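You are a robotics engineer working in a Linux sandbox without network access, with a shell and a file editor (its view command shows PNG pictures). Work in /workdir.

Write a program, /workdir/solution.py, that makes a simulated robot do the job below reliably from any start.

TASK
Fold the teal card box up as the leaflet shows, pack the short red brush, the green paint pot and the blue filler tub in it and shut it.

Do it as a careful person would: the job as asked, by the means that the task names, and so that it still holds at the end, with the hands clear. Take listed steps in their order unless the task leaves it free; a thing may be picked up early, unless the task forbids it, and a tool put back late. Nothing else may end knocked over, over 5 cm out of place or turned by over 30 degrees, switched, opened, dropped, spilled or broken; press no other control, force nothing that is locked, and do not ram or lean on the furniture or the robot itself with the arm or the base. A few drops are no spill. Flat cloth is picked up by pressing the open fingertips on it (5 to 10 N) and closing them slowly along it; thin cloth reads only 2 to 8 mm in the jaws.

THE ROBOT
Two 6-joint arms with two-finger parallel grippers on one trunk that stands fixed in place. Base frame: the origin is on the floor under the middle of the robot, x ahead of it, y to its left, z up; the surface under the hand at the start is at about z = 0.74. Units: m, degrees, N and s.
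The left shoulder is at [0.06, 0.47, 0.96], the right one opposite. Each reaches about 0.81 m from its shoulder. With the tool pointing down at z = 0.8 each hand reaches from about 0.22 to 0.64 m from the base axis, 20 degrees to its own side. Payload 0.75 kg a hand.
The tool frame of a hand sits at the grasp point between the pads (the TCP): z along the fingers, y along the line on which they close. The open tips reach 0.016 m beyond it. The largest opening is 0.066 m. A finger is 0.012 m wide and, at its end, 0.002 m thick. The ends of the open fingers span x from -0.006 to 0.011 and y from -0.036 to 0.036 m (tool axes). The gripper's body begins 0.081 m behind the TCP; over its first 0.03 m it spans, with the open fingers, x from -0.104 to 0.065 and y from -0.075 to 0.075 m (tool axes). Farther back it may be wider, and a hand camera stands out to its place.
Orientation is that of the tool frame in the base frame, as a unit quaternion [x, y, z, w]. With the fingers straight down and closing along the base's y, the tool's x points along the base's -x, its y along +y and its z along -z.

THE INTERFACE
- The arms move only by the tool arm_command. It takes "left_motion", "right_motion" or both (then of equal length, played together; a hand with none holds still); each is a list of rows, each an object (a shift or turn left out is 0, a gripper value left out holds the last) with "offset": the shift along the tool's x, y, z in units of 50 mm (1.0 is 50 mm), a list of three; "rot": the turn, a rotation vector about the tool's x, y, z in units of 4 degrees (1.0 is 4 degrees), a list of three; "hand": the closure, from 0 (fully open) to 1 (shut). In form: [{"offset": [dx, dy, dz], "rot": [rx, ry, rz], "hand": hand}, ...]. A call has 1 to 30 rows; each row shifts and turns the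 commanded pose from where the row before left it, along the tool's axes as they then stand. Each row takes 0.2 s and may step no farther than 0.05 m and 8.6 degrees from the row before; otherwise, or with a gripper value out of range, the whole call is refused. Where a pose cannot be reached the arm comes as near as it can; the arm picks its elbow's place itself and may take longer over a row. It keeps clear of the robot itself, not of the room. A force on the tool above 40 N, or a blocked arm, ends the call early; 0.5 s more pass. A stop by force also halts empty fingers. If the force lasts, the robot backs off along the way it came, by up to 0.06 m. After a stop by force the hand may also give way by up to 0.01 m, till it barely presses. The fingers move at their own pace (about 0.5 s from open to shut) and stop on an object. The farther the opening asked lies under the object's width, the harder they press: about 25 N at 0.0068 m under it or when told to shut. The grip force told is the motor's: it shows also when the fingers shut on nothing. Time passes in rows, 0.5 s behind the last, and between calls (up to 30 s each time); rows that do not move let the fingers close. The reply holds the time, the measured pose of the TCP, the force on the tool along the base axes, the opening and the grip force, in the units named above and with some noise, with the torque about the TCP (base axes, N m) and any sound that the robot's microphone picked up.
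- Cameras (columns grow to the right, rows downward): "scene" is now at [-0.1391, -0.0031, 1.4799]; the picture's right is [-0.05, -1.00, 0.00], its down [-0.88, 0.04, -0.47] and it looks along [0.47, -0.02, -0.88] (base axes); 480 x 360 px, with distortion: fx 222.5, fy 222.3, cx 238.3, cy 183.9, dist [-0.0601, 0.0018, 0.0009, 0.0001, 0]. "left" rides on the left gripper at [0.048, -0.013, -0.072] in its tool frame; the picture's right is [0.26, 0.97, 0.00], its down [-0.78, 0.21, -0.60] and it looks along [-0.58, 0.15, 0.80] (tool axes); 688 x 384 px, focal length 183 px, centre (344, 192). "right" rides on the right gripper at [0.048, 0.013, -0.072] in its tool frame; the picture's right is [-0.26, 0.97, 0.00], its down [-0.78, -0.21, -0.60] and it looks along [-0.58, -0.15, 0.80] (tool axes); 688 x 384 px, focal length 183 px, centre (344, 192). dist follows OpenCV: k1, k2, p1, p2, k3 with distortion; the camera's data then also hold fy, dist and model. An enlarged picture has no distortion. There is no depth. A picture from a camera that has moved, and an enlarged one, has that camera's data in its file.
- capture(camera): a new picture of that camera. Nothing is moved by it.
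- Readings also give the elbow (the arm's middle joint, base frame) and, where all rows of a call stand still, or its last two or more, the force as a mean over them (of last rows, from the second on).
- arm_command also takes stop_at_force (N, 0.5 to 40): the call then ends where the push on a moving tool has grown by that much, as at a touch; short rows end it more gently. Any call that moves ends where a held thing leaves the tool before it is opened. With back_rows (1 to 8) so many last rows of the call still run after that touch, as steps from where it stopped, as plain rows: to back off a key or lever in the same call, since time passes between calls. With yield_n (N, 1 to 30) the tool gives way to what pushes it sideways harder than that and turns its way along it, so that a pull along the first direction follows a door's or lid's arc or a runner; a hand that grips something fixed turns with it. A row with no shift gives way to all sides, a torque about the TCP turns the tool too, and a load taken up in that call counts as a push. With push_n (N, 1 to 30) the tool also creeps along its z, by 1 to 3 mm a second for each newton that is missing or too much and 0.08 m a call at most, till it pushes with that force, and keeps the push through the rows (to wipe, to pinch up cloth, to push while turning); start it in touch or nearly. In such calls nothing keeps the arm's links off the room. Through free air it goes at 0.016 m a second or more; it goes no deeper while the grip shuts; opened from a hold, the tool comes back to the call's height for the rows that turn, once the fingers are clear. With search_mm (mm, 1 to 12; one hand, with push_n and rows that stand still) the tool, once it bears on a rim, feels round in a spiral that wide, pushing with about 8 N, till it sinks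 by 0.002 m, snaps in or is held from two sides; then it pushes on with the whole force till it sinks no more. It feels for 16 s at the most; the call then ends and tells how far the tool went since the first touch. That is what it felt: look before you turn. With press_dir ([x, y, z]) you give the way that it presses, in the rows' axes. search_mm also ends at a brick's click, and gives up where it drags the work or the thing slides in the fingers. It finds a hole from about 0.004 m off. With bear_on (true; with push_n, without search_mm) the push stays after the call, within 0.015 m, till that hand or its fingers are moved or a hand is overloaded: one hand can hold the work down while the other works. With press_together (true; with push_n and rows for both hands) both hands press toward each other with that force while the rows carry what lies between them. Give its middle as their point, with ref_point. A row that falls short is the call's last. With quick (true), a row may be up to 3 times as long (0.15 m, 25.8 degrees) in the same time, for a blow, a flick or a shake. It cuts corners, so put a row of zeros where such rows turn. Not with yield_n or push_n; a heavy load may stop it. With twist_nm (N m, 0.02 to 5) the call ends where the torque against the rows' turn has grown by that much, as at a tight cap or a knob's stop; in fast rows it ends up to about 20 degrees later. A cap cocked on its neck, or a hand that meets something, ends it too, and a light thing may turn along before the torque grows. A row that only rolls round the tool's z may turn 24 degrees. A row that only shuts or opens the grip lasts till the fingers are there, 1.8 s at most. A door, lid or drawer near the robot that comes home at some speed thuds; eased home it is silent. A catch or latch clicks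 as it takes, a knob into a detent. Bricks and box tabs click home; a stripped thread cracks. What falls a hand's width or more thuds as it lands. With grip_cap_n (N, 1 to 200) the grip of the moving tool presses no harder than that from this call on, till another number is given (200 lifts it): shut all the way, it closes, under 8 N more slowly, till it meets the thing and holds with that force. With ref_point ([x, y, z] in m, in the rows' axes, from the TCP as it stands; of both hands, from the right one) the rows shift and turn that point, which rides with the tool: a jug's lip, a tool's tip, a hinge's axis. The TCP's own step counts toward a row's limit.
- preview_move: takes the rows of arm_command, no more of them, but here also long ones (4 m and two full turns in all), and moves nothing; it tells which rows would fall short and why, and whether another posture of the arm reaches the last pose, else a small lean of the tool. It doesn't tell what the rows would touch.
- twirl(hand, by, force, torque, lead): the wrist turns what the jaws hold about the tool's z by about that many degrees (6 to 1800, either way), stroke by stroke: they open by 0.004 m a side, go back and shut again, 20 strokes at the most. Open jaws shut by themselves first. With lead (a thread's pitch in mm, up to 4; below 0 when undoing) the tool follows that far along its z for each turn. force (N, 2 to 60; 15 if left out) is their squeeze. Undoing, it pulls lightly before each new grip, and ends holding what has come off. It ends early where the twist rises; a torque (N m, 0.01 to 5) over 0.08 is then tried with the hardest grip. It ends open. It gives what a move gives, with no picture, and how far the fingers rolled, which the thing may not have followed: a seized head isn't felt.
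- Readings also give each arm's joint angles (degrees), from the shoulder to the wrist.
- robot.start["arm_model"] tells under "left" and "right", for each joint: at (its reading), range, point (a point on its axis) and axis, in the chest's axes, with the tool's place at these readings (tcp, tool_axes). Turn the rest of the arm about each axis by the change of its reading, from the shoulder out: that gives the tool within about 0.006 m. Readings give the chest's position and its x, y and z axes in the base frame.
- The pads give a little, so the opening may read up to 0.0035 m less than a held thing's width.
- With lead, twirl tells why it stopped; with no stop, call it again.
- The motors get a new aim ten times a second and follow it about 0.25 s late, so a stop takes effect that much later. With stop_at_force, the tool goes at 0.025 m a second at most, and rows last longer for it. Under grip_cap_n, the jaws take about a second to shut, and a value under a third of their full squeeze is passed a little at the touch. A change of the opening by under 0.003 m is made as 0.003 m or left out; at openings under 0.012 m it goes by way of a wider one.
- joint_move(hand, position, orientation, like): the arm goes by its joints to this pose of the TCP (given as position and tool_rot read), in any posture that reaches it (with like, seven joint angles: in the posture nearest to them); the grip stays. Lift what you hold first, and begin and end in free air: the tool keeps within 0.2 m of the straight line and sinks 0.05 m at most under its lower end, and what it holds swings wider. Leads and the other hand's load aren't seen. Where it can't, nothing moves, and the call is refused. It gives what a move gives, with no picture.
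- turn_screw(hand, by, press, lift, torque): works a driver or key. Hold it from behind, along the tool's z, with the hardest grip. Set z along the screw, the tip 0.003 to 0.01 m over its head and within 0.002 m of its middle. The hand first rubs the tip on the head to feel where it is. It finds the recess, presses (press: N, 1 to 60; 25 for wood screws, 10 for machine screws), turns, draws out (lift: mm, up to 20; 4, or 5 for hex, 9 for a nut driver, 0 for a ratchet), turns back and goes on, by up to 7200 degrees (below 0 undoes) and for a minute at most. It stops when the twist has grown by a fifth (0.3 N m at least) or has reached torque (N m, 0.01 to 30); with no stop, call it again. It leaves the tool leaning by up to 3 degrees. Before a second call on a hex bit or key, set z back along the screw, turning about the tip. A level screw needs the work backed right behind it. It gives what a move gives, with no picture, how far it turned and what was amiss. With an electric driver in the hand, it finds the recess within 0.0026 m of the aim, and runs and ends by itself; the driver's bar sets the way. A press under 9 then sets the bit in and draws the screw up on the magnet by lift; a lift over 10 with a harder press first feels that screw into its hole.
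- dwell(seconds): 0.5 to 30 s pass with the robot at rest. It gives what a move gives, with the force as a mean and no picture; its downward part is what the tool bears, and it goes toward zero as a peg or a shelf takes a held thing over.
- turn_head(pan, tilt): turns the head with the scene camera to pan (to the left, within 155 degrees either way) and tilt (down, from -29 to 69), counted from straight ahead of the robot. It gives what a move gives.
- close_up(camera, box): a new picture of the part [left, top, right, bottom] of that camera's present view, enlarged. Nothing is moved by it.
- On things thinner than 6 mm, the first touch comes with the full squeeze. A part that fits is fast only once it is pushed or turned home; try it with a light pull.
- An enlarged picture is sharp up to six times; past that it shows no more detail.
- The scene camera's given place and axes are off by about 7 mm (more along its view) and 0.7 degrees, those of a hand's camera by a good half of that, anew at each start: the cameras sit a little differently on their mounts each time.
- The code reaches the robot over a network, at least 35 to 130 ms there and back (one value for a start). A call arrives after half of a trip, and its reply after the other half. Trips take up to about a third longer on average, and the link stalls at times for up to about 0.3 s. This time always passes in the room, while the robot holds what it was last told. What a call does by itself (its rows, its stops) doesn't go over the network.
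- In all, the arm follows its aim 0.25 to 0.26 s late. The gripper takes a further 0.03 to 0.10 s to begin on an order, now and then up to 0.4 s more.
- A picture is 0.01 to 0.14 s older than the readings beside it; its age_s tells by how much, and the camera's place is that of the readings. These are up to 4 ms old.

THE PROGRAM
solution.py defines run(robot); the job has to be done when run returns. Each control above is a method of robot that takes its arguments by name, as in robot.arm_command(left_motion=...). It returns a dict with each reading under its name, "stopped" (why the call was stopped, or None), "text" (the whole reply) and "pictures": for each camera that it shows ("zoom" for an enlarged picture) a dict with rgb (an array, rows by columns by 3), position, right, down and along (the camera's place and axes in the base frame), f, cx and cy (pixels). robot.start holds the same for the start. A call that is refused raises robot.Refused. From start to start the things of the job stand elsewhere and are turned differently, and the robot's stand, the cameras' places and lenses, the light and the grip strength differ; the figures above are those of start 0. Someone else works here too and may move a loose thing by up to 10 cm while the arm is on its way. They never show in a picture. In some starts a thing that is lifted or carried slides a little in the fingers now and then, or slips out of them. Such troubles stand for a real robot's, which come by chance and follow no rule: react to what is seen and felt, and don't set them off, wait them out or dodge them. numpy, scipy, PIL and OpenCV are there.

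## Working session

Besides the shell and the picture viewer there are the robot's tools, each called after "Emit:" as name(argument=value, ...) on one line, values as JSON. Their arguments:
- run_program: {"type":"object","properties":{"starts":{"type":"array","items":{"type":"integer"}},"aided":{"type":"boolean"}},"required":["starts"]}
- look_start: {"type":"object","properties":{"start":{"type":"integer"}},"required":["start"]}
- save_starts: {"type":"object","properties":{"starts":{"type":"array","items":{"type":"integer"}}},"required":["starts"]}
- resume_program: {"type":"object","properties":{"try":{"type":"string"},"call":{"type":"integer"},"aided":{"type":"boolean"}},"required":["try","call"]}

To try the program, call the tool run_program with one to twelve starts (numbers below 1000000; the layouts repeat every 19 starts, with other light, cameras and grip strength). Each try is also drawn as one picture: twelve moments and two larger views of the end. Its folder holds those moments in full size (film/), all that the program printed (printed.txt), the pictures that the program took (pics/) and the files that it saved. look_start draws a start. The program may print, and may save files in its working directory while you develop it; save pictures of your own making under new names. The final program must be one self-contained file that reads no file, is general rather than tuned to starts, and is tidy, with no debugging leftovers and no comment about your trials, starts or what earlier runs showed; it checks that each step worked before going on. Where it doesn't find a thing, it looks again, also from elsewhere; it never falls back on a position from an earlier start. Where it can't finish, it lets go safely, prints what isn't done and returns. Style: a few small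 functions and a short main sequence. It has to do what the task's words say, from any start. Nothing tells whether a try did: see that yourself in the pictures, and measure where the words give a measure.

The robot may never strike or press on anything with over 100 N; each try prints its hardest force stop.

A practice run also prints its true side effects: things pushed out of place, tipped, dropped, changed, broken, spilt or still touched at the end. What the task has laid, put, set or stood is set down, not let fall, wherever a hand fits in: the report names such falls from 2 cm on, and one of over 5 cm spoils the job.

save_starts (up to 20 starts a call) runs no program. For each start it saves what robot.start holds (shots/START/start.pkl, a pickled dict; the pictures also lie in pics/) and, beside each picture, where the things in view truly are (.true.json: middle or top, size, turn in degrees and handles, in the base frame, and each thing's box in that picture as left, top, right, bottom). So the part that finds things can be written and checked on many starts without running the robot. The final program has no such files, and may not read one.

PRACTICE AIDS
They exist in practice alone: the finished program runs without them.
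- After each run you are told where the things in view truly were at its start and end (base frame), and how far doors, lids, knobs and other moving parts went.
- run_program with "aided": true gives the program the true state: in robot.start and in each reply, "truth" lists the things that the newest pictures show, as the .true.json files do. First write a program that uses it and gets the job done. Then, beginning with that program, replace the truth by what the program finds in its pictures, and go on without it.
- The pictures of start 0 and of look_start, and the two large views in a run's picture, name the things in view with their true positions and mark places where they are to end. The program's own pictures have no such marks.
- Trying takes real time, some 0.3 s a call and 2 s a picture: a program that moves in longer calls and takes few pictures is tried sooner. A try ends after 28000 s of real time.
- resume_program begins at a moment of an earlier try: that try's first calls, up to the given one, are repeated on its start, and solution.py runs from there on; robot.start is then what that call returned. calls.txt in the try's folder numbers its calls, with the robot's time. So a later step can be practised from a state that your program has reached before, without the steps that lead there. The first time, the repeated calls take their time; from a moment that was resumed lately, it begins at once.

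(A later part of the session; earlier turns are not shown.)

```bash
cd /workdir && cat src/d_arm.py src/x_dev.py
```

```text
# ---------------------------------------------------------------- arms

TIP = pose((2.5, 0, 16))
JOINTS = [0, 1, 3, 4, 5, 6]
STIFFNESS = np.array([1.35, 4.7, 3.5, 0.55, 2.1, 0.4])


class Step:
    """A pose of the fingertips, the opening, the force exerted at a point of the hand, and a twist (N mm)."""

    def __init__(self, T, gap=None, force=(0, 0, 0), at=(0, 0, 0), twist=(0, 0, 0)):
        self.T, self.gap = T, gap
        self.force, self.at, self.twist = np.array([force, at, twist], float)


class Arm:
    def __init__(self, robot, name):
        self.robot, self.name, self.side = robot, name, 1 if name == 'left' else -1
        model, chest = robot.start['arm_model'][name], np.array(robot.start['chest position'])
        self.at, self.range = np.array(model['at'])[JOINTS], np.array(model['range'])[JOINTS]
        self.points, self.axes = (np.array(model['point'])[JOINTS] + chest) * 1000, unit(np.array(model['axis'])[JOINTS])
        self.home = pose((model['tcp'] + chest) * 1000, orthonormal(np.array(model['tool_axes']).T)) @ TIP
        self.error, self.views = np.zeros(12), []
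        self.read(robot.start)
        self.command, self.lead, self.aimed = self.told, np.zeros(6), self.q
        self.mount = inv(self.told) @ Picture(robot.start['pictures'][name]).T

    def chain(self, q):
        T, points, axes = np.eye(4), [], []
        for point, axis, angle in zip(self.points, self.axes, q - self.at):
            points.append(apply(T, point))
            axes.append(T[:3, :3] @ axis)
            T = T @ about(point, axis, angle)
        return T @ self.home, np.array(points), np.array(axes)

    def solve(self, T, q):
        for _ in range(40):
            F, points, axes = self.chain(q)
            e = difference(F, T) * [1, 1, 1, 3, 3, 3]
            if np.linalg.norm(e) < 0.02:
                break
            J = np.vstack([np.cross(axes, F[:3, 3] - points).T * np.pi / 180, 3 * axes.T])
            step = np.linalg.solve(J.T @ J + 1e-3 * np.eye(6), J.T @ e)
            q = np.clip(q + step / max(1, abs(step).max() / 20), *self.range.T)
        return q, np.linalg.norm(e)

    def base(self, error):
        return about(np.array([350.0, 0, TABLE]), np.r_[error[9:11], 0], 1) @ pose(error[6:9])

    def true_pose(self, q, error=None):
        error = self.error if error is None else error
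        return self.base(error) @ self.chain(q + error[:6])[0]

    def joints_for(self, T, q):
        q, miss = self.solve(inv(self.base(self.error)) @ T, q + self.error[:6])
        if miss > 1:
            raise Trouble(f'the {self.name} hand cannot reach {T[:3, 3].round()}')
        return q - self.error[:6]

    def posture(self, T):
        """Joints for a pose, with the elbow up and the wrist bent down."""
        swing = -self.side * heading(T[:3, 3] - 216 * T[:3, 2] - self.points[0])
        roll = (swing + self.side * (heading(T[:3, 1]) - 90) + 180) % 360 - 180
        return self.joints_for(T, np.array([swing, 15, 85, 0, 75, roll]))

    def read(self, reply):
        def get(key):
            return np.array(reply[f'{self.name}_{key}'])
        self.told = pose(get('position') * 1000, Rotation.from_quat(get('tool_rot')).as_matrix()) @ TIP
        self.q = self.solve(self.told, get('joint angles')[JOINTS])[0]
        self.gap, self.force, self.grip = get('finger_gap') * 1000, get('contact_force'), get('grip_force')

    @property
    def T(self):
        return self.true_pose(self.q)

    @property
    def goal(self):
        return self.true_pose(self.aimed)

    def slack(self, q):
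        """How far each joint sags under the arm's weight, and how far it trails for friction."""
        F, p, axes = self.chain(q)
        hand = F[:3, 3] - 130 * F[:3, 2]

        def lever(j, point):
            return np.cross(point - p[j], -Z) @ axes[j] / 100
        shoulder = 0.8 * lever(1, (p[1] + p[2]) / 2) + 0.8 * lever(1, (p[2] + p[4]) / 2) + lever(1, hand)
        sag = np.array([0, 0.07 + 0.137 * shoulder, 0.4, 0.6 * lever(3, hand), 0.06 + 0.43 * lever(4, hand), 0])
        return sag, np.array([0.33, 0.2 + 0.06 * abs(shoulder), 0.48, 0.25, 0.2, 0.35])

    def command_for(self, step):
        """The pose to ask for, so that the soft joints come to the step's pose and exert its force."""
        q = self.joints_for(step.T, self.aimed)
        self.lead, self.aimed = np.clip(self.lead + (q - self.aimed) * 12, -1, 1), q
        sag, play = self.slack(q)
        F, points, axes = self.chain(q)
        torque = (np.cross(axes, apply(F, step.at) - points) @ step.force + axes @ step.twist) / 1000
        return self.chain(np.clip(q - sag + play * self.lead + torque / STIFFNESS, *self.range.T))[0]

    def rows_to(self, command, gap, count):
        start, rows = self.command @ inv(TIP), []
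        poses = [between(start, command @ inv(TIP), i / count) for i in range(count + 1)]
        for A, B in zip(poses, poses[1:]):
            shift = inv(A) @ B
            rows.append({'offset': list(shift[:3, 3] / 50), 'rot': list(rotvec(shift[:3, :3]) / 4)})
            if gap is not None:
                rows[-1]['hand'] = float(np.clip(1 - gap / 66, 0, 1))
        self.command = command
        return rows

    def follow(self, steps):
        play({self: steps})

    def go(self, *poses, gap=None, step=25):
        poses = [self.goal, *poses]
        self.follow([Step(T, gap) for A, B in zip(poses, poses[1:]) for T in line(A, B, step)])

    def travel(self, T, gap=None, height=75):
        """Up to a height over the table, across by the joints, and down to the pose."""
        A = self.goal
        up, over = (raised(P, max(0, TABLE + height - P[2, 3])) for P in (A, T))
        start, end = self.joints_for(up, self.aimed), self.posture(over)
        count = int(max(abs(end - start).max() / 7, np.linalg.norm(over[:3, 3] - up[:3, 3]) / 35)) + 2
        across = [self.true_pose(q) for q in np.linspace(start, end, count)]
        across = [raised(P, max(0, TABLE + height - P[2, 3])) for P in across[1:]]
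        self.follow([Step(P) for P in line(A, up, 20)] + [Step(P, gap) for P in across + line(over, T, 20)])

    def cap(self, newtons):
        self.read(self.robot.arm_command(**{f'{self.name}_motion': [{'hand': 1}] * 3}, grip_cap_n=newtons))

    def jump(self, T):
        self.aimed = self.posture(T)
        self.command = self.chain(self.aimed)[0]
        tcp = self.command @ inv(TIP)
        self.read(self.robot.joint_move(hand=self.name, position=list(tcp[:3, 3] / 1000),
                                        orientation=list(Rotation.from_matrix(tcp[:3, :3]).as_quat()),
                                        like=list(np.insert(self.aimed, 2, 0))))

    def stand_by(self):
        self.travel(aim((330, self.side * 300, TABLE + 140), -Z, Y), height=120)

    def picture(self):
        return Picture(self.robot.capture(camera=self.name)['pictures'][self.name])

    def find_mount(self):
        pic = Picture(self.robot.close_up(camera=self.name, box=[244, 110, 444, 222])['pictures']['zoom'])
        mask = (pic.teal < 0.55 * np.median(pic.teal[:, 280:400])) & (pic.smooth[..., 1] < 0.85 * np.median(pic.smooth[:, 280:400, 1]))
        mask = cv2.morphologyEx(mask.astype(np.uint8), cv2.MORPH_OPEN, np.ones((3, 3)))
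        labels = cv2.connectedComponents(mask)[1]
        corners = np.array([[5, -self.gap / 2, 0], [-5, -self.gap / 2, 0], [5, self.gap / 2, 0], [-5, self.gap / 2, 0]])
        found = []
        for sign in (-1, 1):
            root = pic.pixel(np.array([0, sign * (self.gap / 2 + 2), -14]), self.mount).round().astype(int)
            patch = labels[max(root[1] - 30, 0):root[1] + 30, max(root[0] - 30, 0):root[0] + 30]
            points = np.argwhere(labels == np.bincount(patch[patch > 0]).argmax())[:, ::-1]
            near = (sign > 0) == (self.name == 'right')
            for way in ([1, -0.7] if near else [0.5, -0.8]), ([1, 0.28] if near else [1, -0.15]):
                reach = points @ unit([-sign * way[0], way[1]])
                found.append(points[reach > reach.max() - 0.7].mean(0))
        fit = least_squares(lambda x: (pic.pixel(corners, pose(x) @ self.mount) - found).ravel(), np.zeros(3), loss='soft_l1')
        self.mount = pose(fit.x) @ self.mount
        print(self.name, 'mount', fit.x.round(1), fit.fun.round(1))

    def calibrate(self, blank):
        pic = self.picture()
        fit = locate_camera(pic, inv(blank) @ self.T @ self.mount)
        if fit is None:
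            return False
        camera, info = blank @ fit[0], fit[1]
        spread = np.linalg.inv(info) * 6 + np.diag([0.4, 0.4, 0.4, 0.15, 0.15, 0.15]) ** 2
        self.views.append((self.q, camera, np.linalg.cholesky(np.linalg.inv(spread)).T))
        before = difference(self.T, camera @ inv(self.mount))
        self.refit()
        print(self.name, 'view', fit[2], before.round(1), difference(self.T, camera @ inv(self.mount)).round(1))
        return True

    def refit(self):
        prior = np.array([1.5, 1, 1, 2.5, 2.5, 2.5, 10, 10, 10, 0.5, 0.5, 1])

        def miss(error):
            out = [error / prior]
            for q, camera, weight in self.views:
                D = inv(self.true_pose(q, error) @ self.mount) @ camera
                out.append(weight @ np.r_[D[:3, 3], rotvec(D[:3, :3])])
            return np.concatenate(out)
        self.error = least_squares(miss, self.error, loss='soft_l1', f_scale=2).x


def play(paths):
    """Take one arm or both through their steps, in time with each other."""
    arms, before = list(paths), [arm.aimed for arm in paths]
    try:
        plan = [[(arm.command_for(step), step.gap) for arm, step in zip(arms, steps)] for steps in zip(*paths.values())]
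    except Trouble:
        for arm, q in zip(arms, before):
            arm.aimed = q
        raise
    while plan:
        rows, done = [], []
        for i, targets in enumerate(plan):
            count = max(len(line(arm.command @ inv(TIP), T @ inv(TIP), 48, 8.4)) for arm, (T, _) in zip(arms, targets))
            if rows and len(rows) + count > 30:
                break
            rows += zip(*(arm.rows_to(T, gap, count) for arm, (T, gap) in zip(arms, targets)))
            done += [i + 1] * count
        reply = arms[0].robot.arm_command(**{f'{arm.name}_motion': list(part) for arm, part in zip(arms, zip(*rows))})
        stop = reply['stopped'] or ''
        for arm in arms:
            arm.read(reply)
            if stop or 'out of reach' in reply['text']:
                arm.command, arm.adrift = arm.chain(arm.q - 0.85 * arm.slack(arm.q)[0])[0], True
        if 'left the tool' in stop:
            plan = plan[done[int(stop.split()[3]) - 1] - 1:]
        elif stop or 'out of reach' in reply['text']:
            for arm in arms:
                arm.aimed = arm.q
            raise Trouble(f'a move fell short: {stop or "out of reach"}')
        else:
            plan = plan[done[-1]:]


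# ================= dev helpers
import pickle, base64, zlib
np.set_printoptions(precision=1,suppress=True,linewidth=200)
OUT=[]
def print(*a): OUT.append(' '.join(f'{x:.1f}' if isinstance(x,float) else str(x) for x in a)+'\n')
class Rec:
    def __init__(s,robot): s.r=robot; s.start=robot.start; s.Refused=robot.Refused; s.log=[]; s.truth={t['name']:t for t in robot.start.get('truth',[])}; s.fresh=list(s.truth); s.n=0; s.tag=''; s.time=0
    def __getattr__(s,f):
        def g(**k):
            r=getattr(s.r,f)(**k); s.n+=1; s.time=r.get('time_s',s.time)
            if r.get('truth'): s.truth.update({t['name']:t for t in r['truth']}); s.fresh=[t['name'] for t in r['truth']]
            d={a:b for a,b in r.items() if a!='pictures'}; d['pictures']={c:{a:b for a,b in p.items() if a!='rgb'} for c,p in r.get('pictures',{}).items()}; d['tag']=s.tag
            s.log.append((s.n,f,k,d))
            if r.get('stopped'): print('STOPPED',s.n,r['stopped'])
            extra=[l for l in r.get('text','').split('\n') if l and not l.startswith(('left_','right_','time_s','chest','head pan')) and 'joints allow' not in l and 'stops so far' not in l]
            if extra and f not in('capture','close_up'): print('TEXT',s.n,' '.join(extra)[:300])
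            return r
        return g
TRUE={n:'teal card box '+n.replace('far','left').replace('near','right').replace('wing','lid wing').replace('flap','lid flap') for n in list(PANELS)[1:]}
SHORT=dict(zip(list(PANELS)[1:],'F T I B L FL fS fF fB fW nS nF nB nW'.split()))
MARKS={'side':((86.5,0),(109.1,0)),'front ear':((109.8,83.4),(109,112)),'back ear':((109.8,-83),(109,-108.5)),'wing':((81.8,-213.3),(99.3,-216)),'front wall':((0,86.6),(0,109.5)),'wall top':((0,131.8),(0,135.3)),'inner wall':((0,138.5),(0,160.7)),'back wall':((0,-86.5),(0,-109.1)),'lid':((0,-131.4),(0,-213))}
def true_box(truth,fresh=None,flat=True):
    b=Box(np.eye(4)); P=[[0,0,1.4]]; Q=[truth['teal card box']['centre']]
    for n,t in TRUE.items():
        if t in truth: b.angle[n]=truth[t]['now']
    if fresh and TRUE['back wall'] not in fresh and TRUE['lid'] in fresh:
        t=truth['teal card box']; p=apply(inv(on_table(*np.array(t['centre'][:2])*1000,t['yaw']+180)),np.array(truth[TRUE['lid']]['centre'])*1000); b.angle['back wall']=heading((-86.5-p[1],p[2]-1.4))-0.65*b.angle['lid']
    for n,t in TRUE.items():
        m=MARKS.get(n.replace('far ','').replace('near ',''))
        if m and t in (fresh or truth) and ('wing' not in n or b.angle['back wall']<1) and all(TRUE[p] in (fresh or truth) for p in [PANELS[n][0]] if p!='base'):
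            for (u,v),key in zip(m,('pivot','centre')): P.append(apply(b.panel(n),(u*(-1 if 'near' in n else 1),v,1.4))); Q.append(truth[t][key])
    P,Q=np.array(P),np.array(Q)*1000
    if len(P)<4:
        t=truth['teal card box']; b.T=on_table(Q[0,0],Q[0,1],t['yaw']+180); return b
    U,_,V=np.linalg.svd((Q-Q.mean(0)).T@(P-P.mean(0))); R=U@np.diag([1,1,np.linalg.det(U@V)])@V
    b.T=pose(Q.mean(0)-R@P.mean(0),R)
    if flat: b.T=on_table(b.T[0,3],b.T[1,3],heading(R[:,0]))
    return b
def est_force(a):
    qc=a.solve(a.command,a.q)[0]; sag,play=a.slack(a.q); F,p,ax=a.chain(a.q); w=1/(play*STIFFNESS)
    return np.linalg.lstsq(np.cross(ax,F[:3,3]-p)/1000*w[:,None],STIFFNESS*(qc+sag-a.q-play*a.lead)*w,rcond=None)[0]
class Dev(Job):
    def __init__(s,robot):
        s.robot=Rec(robot)
        if RESUME:
            st=pickle.loads(zlib.decompress(base64.b64decode(RESUME))); s.robot.n=st['n']; s.robot.truth={**st['truth'],**s.robot.truth}; s.stage=st['stage']
            s.L,s.R=Arm.__new__(Arm),Arm.__new__(Arm)
            for a,k in ((s.L,'L'),(s.R,'R')): a.__dict__.update(st[k]); a.robot=s.robot
            s.scene=Picture.__new__(Picture); s.scene.__dict__.update(st['scene']); s.look()
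        else: s.L=Arm(s.robot,'left'); s.R=Arm(s.robot,'right'); s.stage=None
    def mark(s,stage):
        s.robot.dwell(seconds=0.5); s.stage=stage
        st=dict(n=s.robot.n,truth=s.robot.truth,stage=stage,scene={k:getattr(s.scene,k) for k in ('T','f','c','k')},**{k:{x:y for x,y in a.__dict__.items() if x!='robot'} for a,k in ((s.L,'L'),(s.R,'R'))})
        pickle.dump(st,open(f'ck_{stage}.pkl','wb')); print('== MARK',stage,'call',s.robot.n,'t',s.robot.time)
    def held(s,arm,force): h=Holder(arm,arm.goal,0); h.force=force; return h
    def look(s): s.box=true_box(s.robot.truth,s.robot.fresh); return s.box
    def state(s,*ks):
        b=true_box(s.robot.truth,s.robot.fresh,False)
        return f"box {b.T[:3,3]-[0,0,TABLE]} {rotvec(b.T[:3,:3])} "+' '.join(f"{SHORT[n]}={a:.0f}"+('' if TRUE[n] in s.robot.fresh else '?') for n,a in b.angle.items() if (n in ks if ks else abs(a)>1))
    def rep(s,tag,a,*ks): print(f'[{s.robot.n}]',tag,s.state(*ks),'| gap',a.gap,'grip',float(a.grip),'err',s.box.T[:3,:3].T@difference(a.goal,a.T)[:3],'F',s.box.T[:3,:3].T@est_force(a))
    def snap(s,tag,P=(0,0,20),w=50):
        s.robot.tag=tag; u,v=s.scene.pixel(apply(s.box.T,P))
        s.robot.close_up(camera='scene',box=[int(u-w),int(v-w*.75),int(u+w),int(v+w*.75)]); 0
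    def setup(s):
        for a,y in ((s.L,420),(s.R,-480)): a.jump(aim([300,y,950],-Z,Y))
        s.robot.turn_head(pan=0,tilt=58)
        s.scene=Picture(s.robot.capture(camera='scene')['pictures']['scene']); B=s.look().T
        for a,sg in ((s.R,-1),(s.L,1)):
            for i,(p,tilt,yaw) in enumerate([((0,30*sg,60),(0,0),0),((40,30*sg,90),(20,0),70),((0,50*sg,90),(25,-20),-70),((0,20*sg,90),(10,20),0)]):
                T=B@pose(p,turn([-sg*tilt[0],tilt[1],0],1)@turn(Z,yaw)@aim([0,0,0],-Z,Y)[:3,:3])
                a.travel(T,66)
                if i==0 and not DRY: a.find_mount()
                if not DRY: a.calibrate(B)
            print(a.error)
            a.stand_by()
DRY=False
def run(robot):
    d=Dev(robot); robot_=robot
    try: experiment(d)
    except Exception:
        import traceback; print(traceback.format_exc()[-900:])
    finally:
        pickle.dump((d.robot.start,d.robot.log),open('log.pkl','wb'))
        open('out.txt','w').write(''.join(OUT))
```

```bash
cd /workdir && cat src/f_ops.py
```

```text
# ---------------------------------------------------------------- hand movements

class Fork:
    """Poses of an open hand astride a crease, given by one fingertip in the crease's frame."""

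    def __init__(self, H, camera, tilt=0, finger=1):
        self.H, self.tilt, self.finger = H, tilt, finger
        self.outer = np.sign(H[:3, 1] @ camera)

    def at(self, x, z, lean, gap, fx=0, fz=0):
        tip = np.array([0, self.finger * self.outer * gap / 2, 0])
        floor = (2 + (gap + 2) * (self.finger < 0)) * sin(lean) + 5 * sin(self.tilt) - 0.4
        hand = pose((x, 0, max(z, floor)), turn(Y, lean) @ turn(X, -self.outer * self.tilt)) @ aim(0, -Z, self.outer * X)
        return Step(self.H @ hand @ pose(-tip), gap, self.H[:3, :3] @ (fx, 0, fz), tip)

    def on_edge(self, length, angle, lean, gap, inward=0, along=0, overlap=0):
        """The fingertip at the edge of a panel bent by an angle, or past the edge by an overlap."""
        R = turn(-Y, angle)
        x, _, z = R @ (length, 0, -CARD / 2) - turn(-Y, max(angle, 90 - lean)) @ X * overlap
        fx, _, fz = R @ (-inward, 0, along)
        return self.at(x, z, lean, gap, fx, fz)

    def angle_of(self, arm):
        x, _, z = apply(inv(self.H) @ arm.T, (0, self.finger * self.outer * arm.gap / 2, 0))
        return heading((x, z)) + np.degrees(CARD / 2 / np.hypot(x, z))


class Holder:
    """A hand that pins the box to the table."""

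    def __init__(self, arm, T, force):
        self.arm, self.T, self.force = arm, T, force
        if force:
            arm.follow([Step(P) for P in line(arm.goal, T, 5)] + [self.step(share) for share in np.linspace(0, 1, 5)])

    def step(self, share=1):
        return Step(self.T, None, -share * self.force * Z)

    def against(self, arm, steps):
        """Hold against the other hand's sideways push while it takes its steps."""
        def counter(step):
            push = -0.7 * step.force * [1, 1, 0]
            lever = (apply(step.T, step.at) - self.T[:3, 3]) * [1, 1, 0]
            return Step(self.T, None, push - self.force * Z, twist=np.cross(lever, push))
        play({arm: steps, self.arm: [counter(step) for step in steps]})

    def drag(self, shift):
        path = line(self.T, pose(shift) @ self.T, 10)
        self.T, pull = path[-1], 0.45 * self.force * unit(shift)
        self.arm.follow([Step(T, None, pull - self.force * Z) for T in path + path[-1:] * 2] + [self.step()] * 2)

    def leave(self):
        self.arm.follow([self.step(share) for share in (0.6, 0.3, 0)] + [Step(raised(self.T, h)) for h in (3, 10, 25)])


class Job:
    def pin(self, arm, u, v, tilt, force=22, gap=40):
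        lean = (0, -arm.side * sin(tilt), -cos(tilt))
        T = self.box.T @ aim((u, v, CARD + 5 * sin(tilt)), lean, arm.side * X)
        arm.travel(raised(T, 20), gap)
        return Holder(arm, T, force)

    def grip_wall(self, arm, name, camera, inset=0, radius=26, along=0, tilt=0):
        x, _, z = turn(-Y, self.box.angle[name]) @ (radius, 0, inset)
        T = Fork(self.box.crease(name) @ pose(along * Y), camera, tilt).at(x, z, 0, 0).T
        arm.travel(raised(T, 62 - radius), 30)
        arm.follow([Step(P) for P in line(arm.goal, T, 10)] + [Step(T, 0)] * 3)
        self.rep('gripped', arm, name)  #dev
        return Holder(arm, T, 0)

    def grip_front(self, arm):
        holder = self.grip_wall(arm, 'front wall', -X, 3.3, 20)
        holder.force = 8
        return holder

    def let_go(self, holder):
        arm = holder.arm
        arm.follow([holder.step(0)] + [Step(holder.T, 30)] * 3 + [Step(holder.T @ pose(-h * Z)) for h in (10, 25, 45)])

    def slide(self, holder, to):
        T = to @ inv(self.box.T) @ holder.T
        holder.arm.follow([holder.step(0)] + [Step(P) for P in line(holder.T, T, 12, 3)] + [Step(T)] * 2)
        holder.T, self.box.T = T, to

    def break_in(self, holder, arm, fork, name, length, push, top=32, lean=8, gap=62):
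        """Lift a flat panel a little by friction: the fingertip pushes on its edge and carries it up."""
        clear = length + 5
        arm.travel(fork.at(clear, 25, lean, gap).T, gap)
        arm.follow([fork.at(clear, z, lean, gap, 0, -down) for z, down in keyed((20, 0), (4, 4, 0), (1, 0, 1), (2, 0, 3))])
        holder.against(arm, [fork.at(x, 0, lean, gap, -inward, -down) for x, inward, down in
                             keyed((clear, 0, 3), (4, length, 5, 3), (4, length, push, 1))])
        self.rep('touch', arm, name)  #dev
        lift = 250 / length
        holder.against(arm, [fork.on_edge(length, angle, lean, gap, push * inward, lift * along) for angle, inward, along in
                             keyed((2, 1, 0.6), (5, 16, 1, 1), (4, top, 0.9, 0.6), (5, top, 0.9, 0.6))])
        self.rep('up', arm, name)  #dev
        holder.against(arm, [fork.on_edge(r, top, lean, gap, push * inward) for r, inward in
                             keyed((length, 0.5), (2, length + 2, 0), (2, clear / cos(top) + 2, 0))])
        self.rep('off', arm, name)  #dev

    def get_under(self, holder, arm, fork, length, lean, gap, push):
        """Bring the fingertip down beside a panel that stands a little off the table, and push it under the edge."""
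        arm.go(fork.at(length + 7, 6, lean, gap).T, gap=gap, step=8)
        holder.against(arm, [fork.at(x, 0, lean, gap, -inward, -down) for x, inward, down in
                             keyed((length + 7, 0, 1), (2, length + 6, 0, 2), (4, length - 3, push, 1))])

    def sweep(self, holder, arm, fork, name, length, top, overlap=12, lean=20, hold=10):
        """Fold a panel over with a fingertip behind it, and hold it there while the crease sets."""
        self.get_under(holder, arm, fork, length, 8, 60, 6)
        self.rep('under', arm, name)  #dev
        path = keyed((12, 8, 60, 7, 2, 6), (4, 30, 8, 60, 4, 4, overlap), (4, 55, 10, 50, 2, 4, overlap),
                     (5, 85, 14, 36, 0, 4.5, overlap), (10, top, lean, 24, 0, 6, overlap))
        holder.against(arm, [fork.on_edge(length, *key) for key in path])
        self.rep(f'top {fork.angle_of(arm):.0f}', arm, name)  #dev
        more = np.clip(top - fork.angle_of(arm), -8, 15)
        holder.against(arm, [fork.on_edge(length, top + more, lean, 24, 0, 6, overlap)] * 2)
        self.rep(f'top {fork.angle_of(arm):.0f}', arm, name)  #dev
        self.snap('top')  #dev
        self.robot.dwell(seconds=hold)
        self.rep('held', arm, name)  #dev
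        holder.against(arm, [fork.on_edge(length, a, lean, 24, 0, along, overlap) for a, along in keyed((top, 5), (7, 0.55 * top, 0))])
        self.rep('rest', arm, name)  #dev
        self.box.angle[name] = 0.665 * (top - 11)

    def slip_under(self, grip, arm, fork, length, tipping):
        """Tip the box by the wall that is gripped, and put a fingertip under the edge that rises."""
        level = self.box.T
        arm.travel(fork.at(length + 14, 3, 40, 62).T, 62)
        self.slide(grip, level @ tipping)
        self.rep('tipped', grip.arm)  #dev
        self.snap('tipped', (0, 60, 20), 70)  #dev
        arm.follow([fork.at(x, 3, 40, 62) for x in np.linspace(length + 14, length - 8, 6)])
        self.slide(grip, level)
        self.rep('under', arm)  #dev
        self.snap('under', (0, 60, 20), 70)  #dev

    def stand_up(self, holder, arm, fork, name, length, hold, top=90, rest=38):
        """Raise a wall by the far edge of the panels that hang on it, pushing lightly so that they stay straight."""
        rows, lift = int(length / 25) + 2, 250 / length
        path = keyed((700 / length, 40, 1, 0.5 * lift, 12), (rows, 25, 40, 0.7 * lift, lift, 12),
                     (rows, 50, 40, 0, 0.7 * lift, 12), (rows + 3, top, 25, 0, lift, 24))
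        for part in (path[:rows + 1], path[rows + 1:2 * rows + 1], path[2 * rows + 1:]):
            holder.against(arm, [fork.on_edge(length, angle, lean, 62, *rest) for angle, lean, *rest in part])
            self.rep('stand', arm)  #dev
        self.snap('stand', (0, 0, 60), 80)  #dev
        self.robot.dwell(seconds=hold)
        self.rep('held', arm)  #dev
        holder.against(arm, [fork.on_edge(length, angle, 25, 62, 0, along, overlap) for angle, along, overlap in
                             keyed((top, lift, 24), (rows, rest, 0, 10), (3, rest, 0, -12), (2, rest + 4, 0, -25))])
        self.rep('rest', arm)  #dev
        self.box.angle[name] = 42

    def carry_by_wall(self, arm, name, camera, to):
        grip = self.grip_wall(arm, name, camera)
        self.slide(grip, to)
        self.let_go(grip)

    def fold_ear(self, holder, arm, name, radius, top=143):
        """Push an ear round its upright crease with one fingertip, low down so that its wall stays upright."""
        fork = Fork(self.box.crease(PANELS[name][0]), arm.side * Y, 15)
        hinge = apply(self.box.crease(name), (0, 0, 0)) * [1, 1, 0] + (TABLE + 11) * Z
        inward, forward = -fork.H[:3, 0], self.box.crease(name)[:3, 0]
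        hand = fork.at(0, 0, 4, 0).T[:3, :3]
        finger = np.array([(a * (5 + 0.3 * s), b * fork.outer * (2 + 0.38 * s), -s)
                           for a in (1, -1) for b in (0, 1) for s in (0, 28)]) @ hand.T

        def behind(angle, gap, clear, force):
            along, normal = forward * cos(angle) + inward * sin(angle), inward * cos(angle) - forward * sin(angle)
            tip = hinge + min(radius, radius + 0.47 * angle) * along - normal * ((finger @ normal).max() + CARD / 2 + clear)
            at = fork.outer * gap / 2 * Y
            return Step(pose(tip, hand) @ pose(-at), gap, force * normal, at)
        arm.travel(behind(-55, 62, 2, 0).T, 62)
        arm.follow([behind(*key) for key in keyed((-55, 62, 2, 0), (5, -10, 62, 0, 0.5), (6, 40, 44, 0, 1.2))])
        self.rep('40', arm, name, PANELS[name][0])  #dev
        arm.follow([behind(*key) for key in keyed((40, 44, 0, 1.2), (6, 90, 30, 0, 1), (7, top, 24, 0, 1.5))])
        self.rep('top', arm, name, PANELS[name][0])  #dev
        self.snap('ear')  #dev
        self.robot.dwell(seconds=7)
        self.rep('held', arm, name, PANELS[name][0])  #dev
        arm.follow([behind(*key) for key in keyed((top, 24, 0, 1), (7, 75, 24, 3, 0))])
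        arm.go(raised(arm.goal, 45))
        self.rep('rest', arm, name, PANELS[name][0])  #dev
        self.box.angle[name] = 0.665 * (top - 11)

    def roll_front(self, holder, arm):
        """Stand the front wall up and roll its inner wall over the ears, one finger leading and one backing the wall."""
        fork = Fork(self.box.crease('front wall'), -X, finger=-1)

        def behind(r, angle, gap, force):
            R = turn(-Y, angle)
            (x, _, z), (fx, _, fz) = R @ (r, 0, -CARD / 2 - 2), R @ Z * force
            return fork.at(x, z, 20, gap, fx, fz)

        def rolled(bend, lean, force):
            R = turn(-Y, 90 + bend)
            x, _, z = 45.3 * Z + turn(-Y, min(bend / 2, 70)) @ Z * 6.7 + R @ (36, 0, -CARD / 2 - 2 * max(cos(bend), 0))
            gap = (2 - x) / cos(lean) if bend >= 90 else 60 - bend * 0.2
            fx, _, fz = R @ Z * force
            return fork.at(x, z, lean, gap, fx * (bend < 90), fz)
        arm.go(raised(arm.goal, 30), fork.at(88, 115, 20, 30).T, fork.at(88, 56, 20, 30).T, gap=30)
        holder.against(arm, [behind(*key) for key in keyed((92, 38, 30, 0), (4, 88, 55, 40, 0.5), (7, 88, 90, 60, 2.5))])
        self.rep('upright', arm)  #dev
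        self.snap('upright')  #dev
        holder.against(arm, [rolled(*key) for key in keyed((0, 20, 4), (7, 45, 20, 6), (7, 90, 20, 5), (7, 135, 6, 5))[1:]])
        self.rep('roll 135', arm, *FRONT)  #dev

        def closing(x, z, lean, down=0, shut=False):
            gap = (1.6 - x) * cos(lean) - (47 - z) * sin(lean)
            step = fork.at(x, z, lean, gap, 0, -down)
            step.gap = 0 if shut else gap
            return step
        holder.against(arm, [closing(*key) for key in keyed((-35, 17, 6, 5), (5, -29, 6, -11, 6), (2, -27, 6, -11, 6))[1:]])
        self.rep('low', arm, *FRONT)  #dev
        holder.against(arm, [closing(*key) for key in keyed((-27, 6, -11, 6), (4, -17, 6, -7, 4), (4, -7, 6, 2, 4))[1:]]
                       + [closing(-7, 6, 2, 4, True)] * 3)
        self.rep('squeezed', arm, *FRONT)  #dev
        for _ in range(3):
            if arm.gap > 9.5:
                arm.follow([closing(-7, 6, 4, 4, True)] * 8)
                self.rep('squeezed', arm, *FRONT)  #dev
        for a, b in ((0, -5), (-5, -10), (-10, -15), (-15, -20), (-20, 0)):
            arm.follow([closing(-7, 6, lean, 12, True) for lean in np.linspace(a, b, 4)])
            self.rep(f'lean {b}', arm, *FRONT)  #dev
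        self.box.angle.update({'front wall': 90, 'wall top': 90, 'inner wall': 90})

    def prongs(self, arm, v, z, tilt, fv=0, fz=0):
        """Both open fingertips side by side across the box, the hand leaning to its own side."""
        T = self.box.T @ aim((0, v, z), (0, -arm.side * sin(tilt), -cos(tilt)), -arm.side * X)
        return Step(T, 50, self.box.T[:3, :3] @ (0, fv, fz))

    def shut(self, holder, arm):
        def pressed(wall, lid, reach, tilt, force=0, inward=0):
            x, _, z = turn(-Y, wall) @ X * 45 + turn(-Y, wall + lid) @ (reach, 0, -CARD / 2 - 5 * abs(sin(wall + lid + tilt)))
            fx, _, fz = turn(-Y, wall + lid) @ (-inward, 0, force)
            return self.prongs(arm, -86.5 - x, z + CARD / 2, tilt, -fx, fz)
        start = self.box.angle['back wall'] - 12
        arm.travel(pressed(start, 0, 190, 50).T, 50, height=150)
        holder.against(arm, [pressed(*key) for key in keyed((start, 0, 190, 50, 0, 0), (3, start, 0, 150, 50, 0, 0),
                                                            (5, 60, 0, 145, 48, 0.5, 0), (6, 90, 0, 130, 42, 1.5, 1))])
        self.rep('upright', arm)  #dev
        holder.against(arm, [pressed(90, *key) for key in keyed((0, 130, 42, 1.5, 1), (7, 36, 115, 38, 2.5, 2))])
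        self.rep('25', arm)  #dev
        self.snap('25', (0, 0, 60), 80)  #dev
        self.let_go(holder)
        other = holder.arm
        other.go(pose((0, 80, 0)) @ other.goal)
        other.travel(self.prongs(other, 125, 60, 40).T, 50, height=60)
        self.rep('let go', arm)  #dev
        self.box.T = self.box.T if DRY else true_box(self.robot.truth, self.robot.fresh).T  #dev
        arm.follow([pressed(90, *key) for key in keyed((36, 115, 38, 2.5, 2), (8, 74, 115, 30, 2, 0))])
        self.rep('74', arm)  #dev
        other.follow([self.prongs(other, v, z, 40, -f) for v, z, f in keyed((125, 60, 0), (4, 92, 59, 0), (5, 78.5, 59, 1.5))])
        self.rep('tuck', other)  #dev
        self.snap('tuck', (0, 0, 40), 60)  #dev
        for a, b in ((74, 77), (77, 80)):
            arm.follow([pressed(90, angle, 115, 30, 3.5) for angle in np.linspace(a, b, 4)[1:]])
            self.rep(f'lid {b}', arm)  #dev
        self.snap('in', (0, 0, 40), 60)  #dev
        if not DRY and true_box(self.robot.truth).angle['flap'] < 80: return  #dev
        other.follow([self.prongs(other, v, z, 40) for v, z in keyed((80, 59), (2, 92, 63), (3, 140, 75))])
        arm.follow([pressed(90, angle, 115, 30, 4) for angle in np.linspace(80, 90, 5)[1:]])
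        self.rep('lid 90', arm)  #dev
        for force in (6, 12):
            arm.follow([pressed(90, 90, 115, 30, force)] * 6)
            self.rep(f'press {force}', arm)  #dev
        self.robot.dwell(seconds=10)
        arm.follow([pressed(90, angle, 115, 30, force) for angle, force in keyed((90, 10), (3, 90, 1), (4, 82, 0))])
        self.rep('eased', arm)  #dev
        arm.follow([pressed(90, angle, 115, 30) for angle in np.linspace(82, 40, 8)])
        self.rep('free', arm)  #dev
        self.robot.dwell(seconds=10)
        self.rep('later', arm)  #dev


FRONT = ('front wall', 'wall top', 'inner wall', 'far front ear', 'near front ear', 'far side', 'near side')
```

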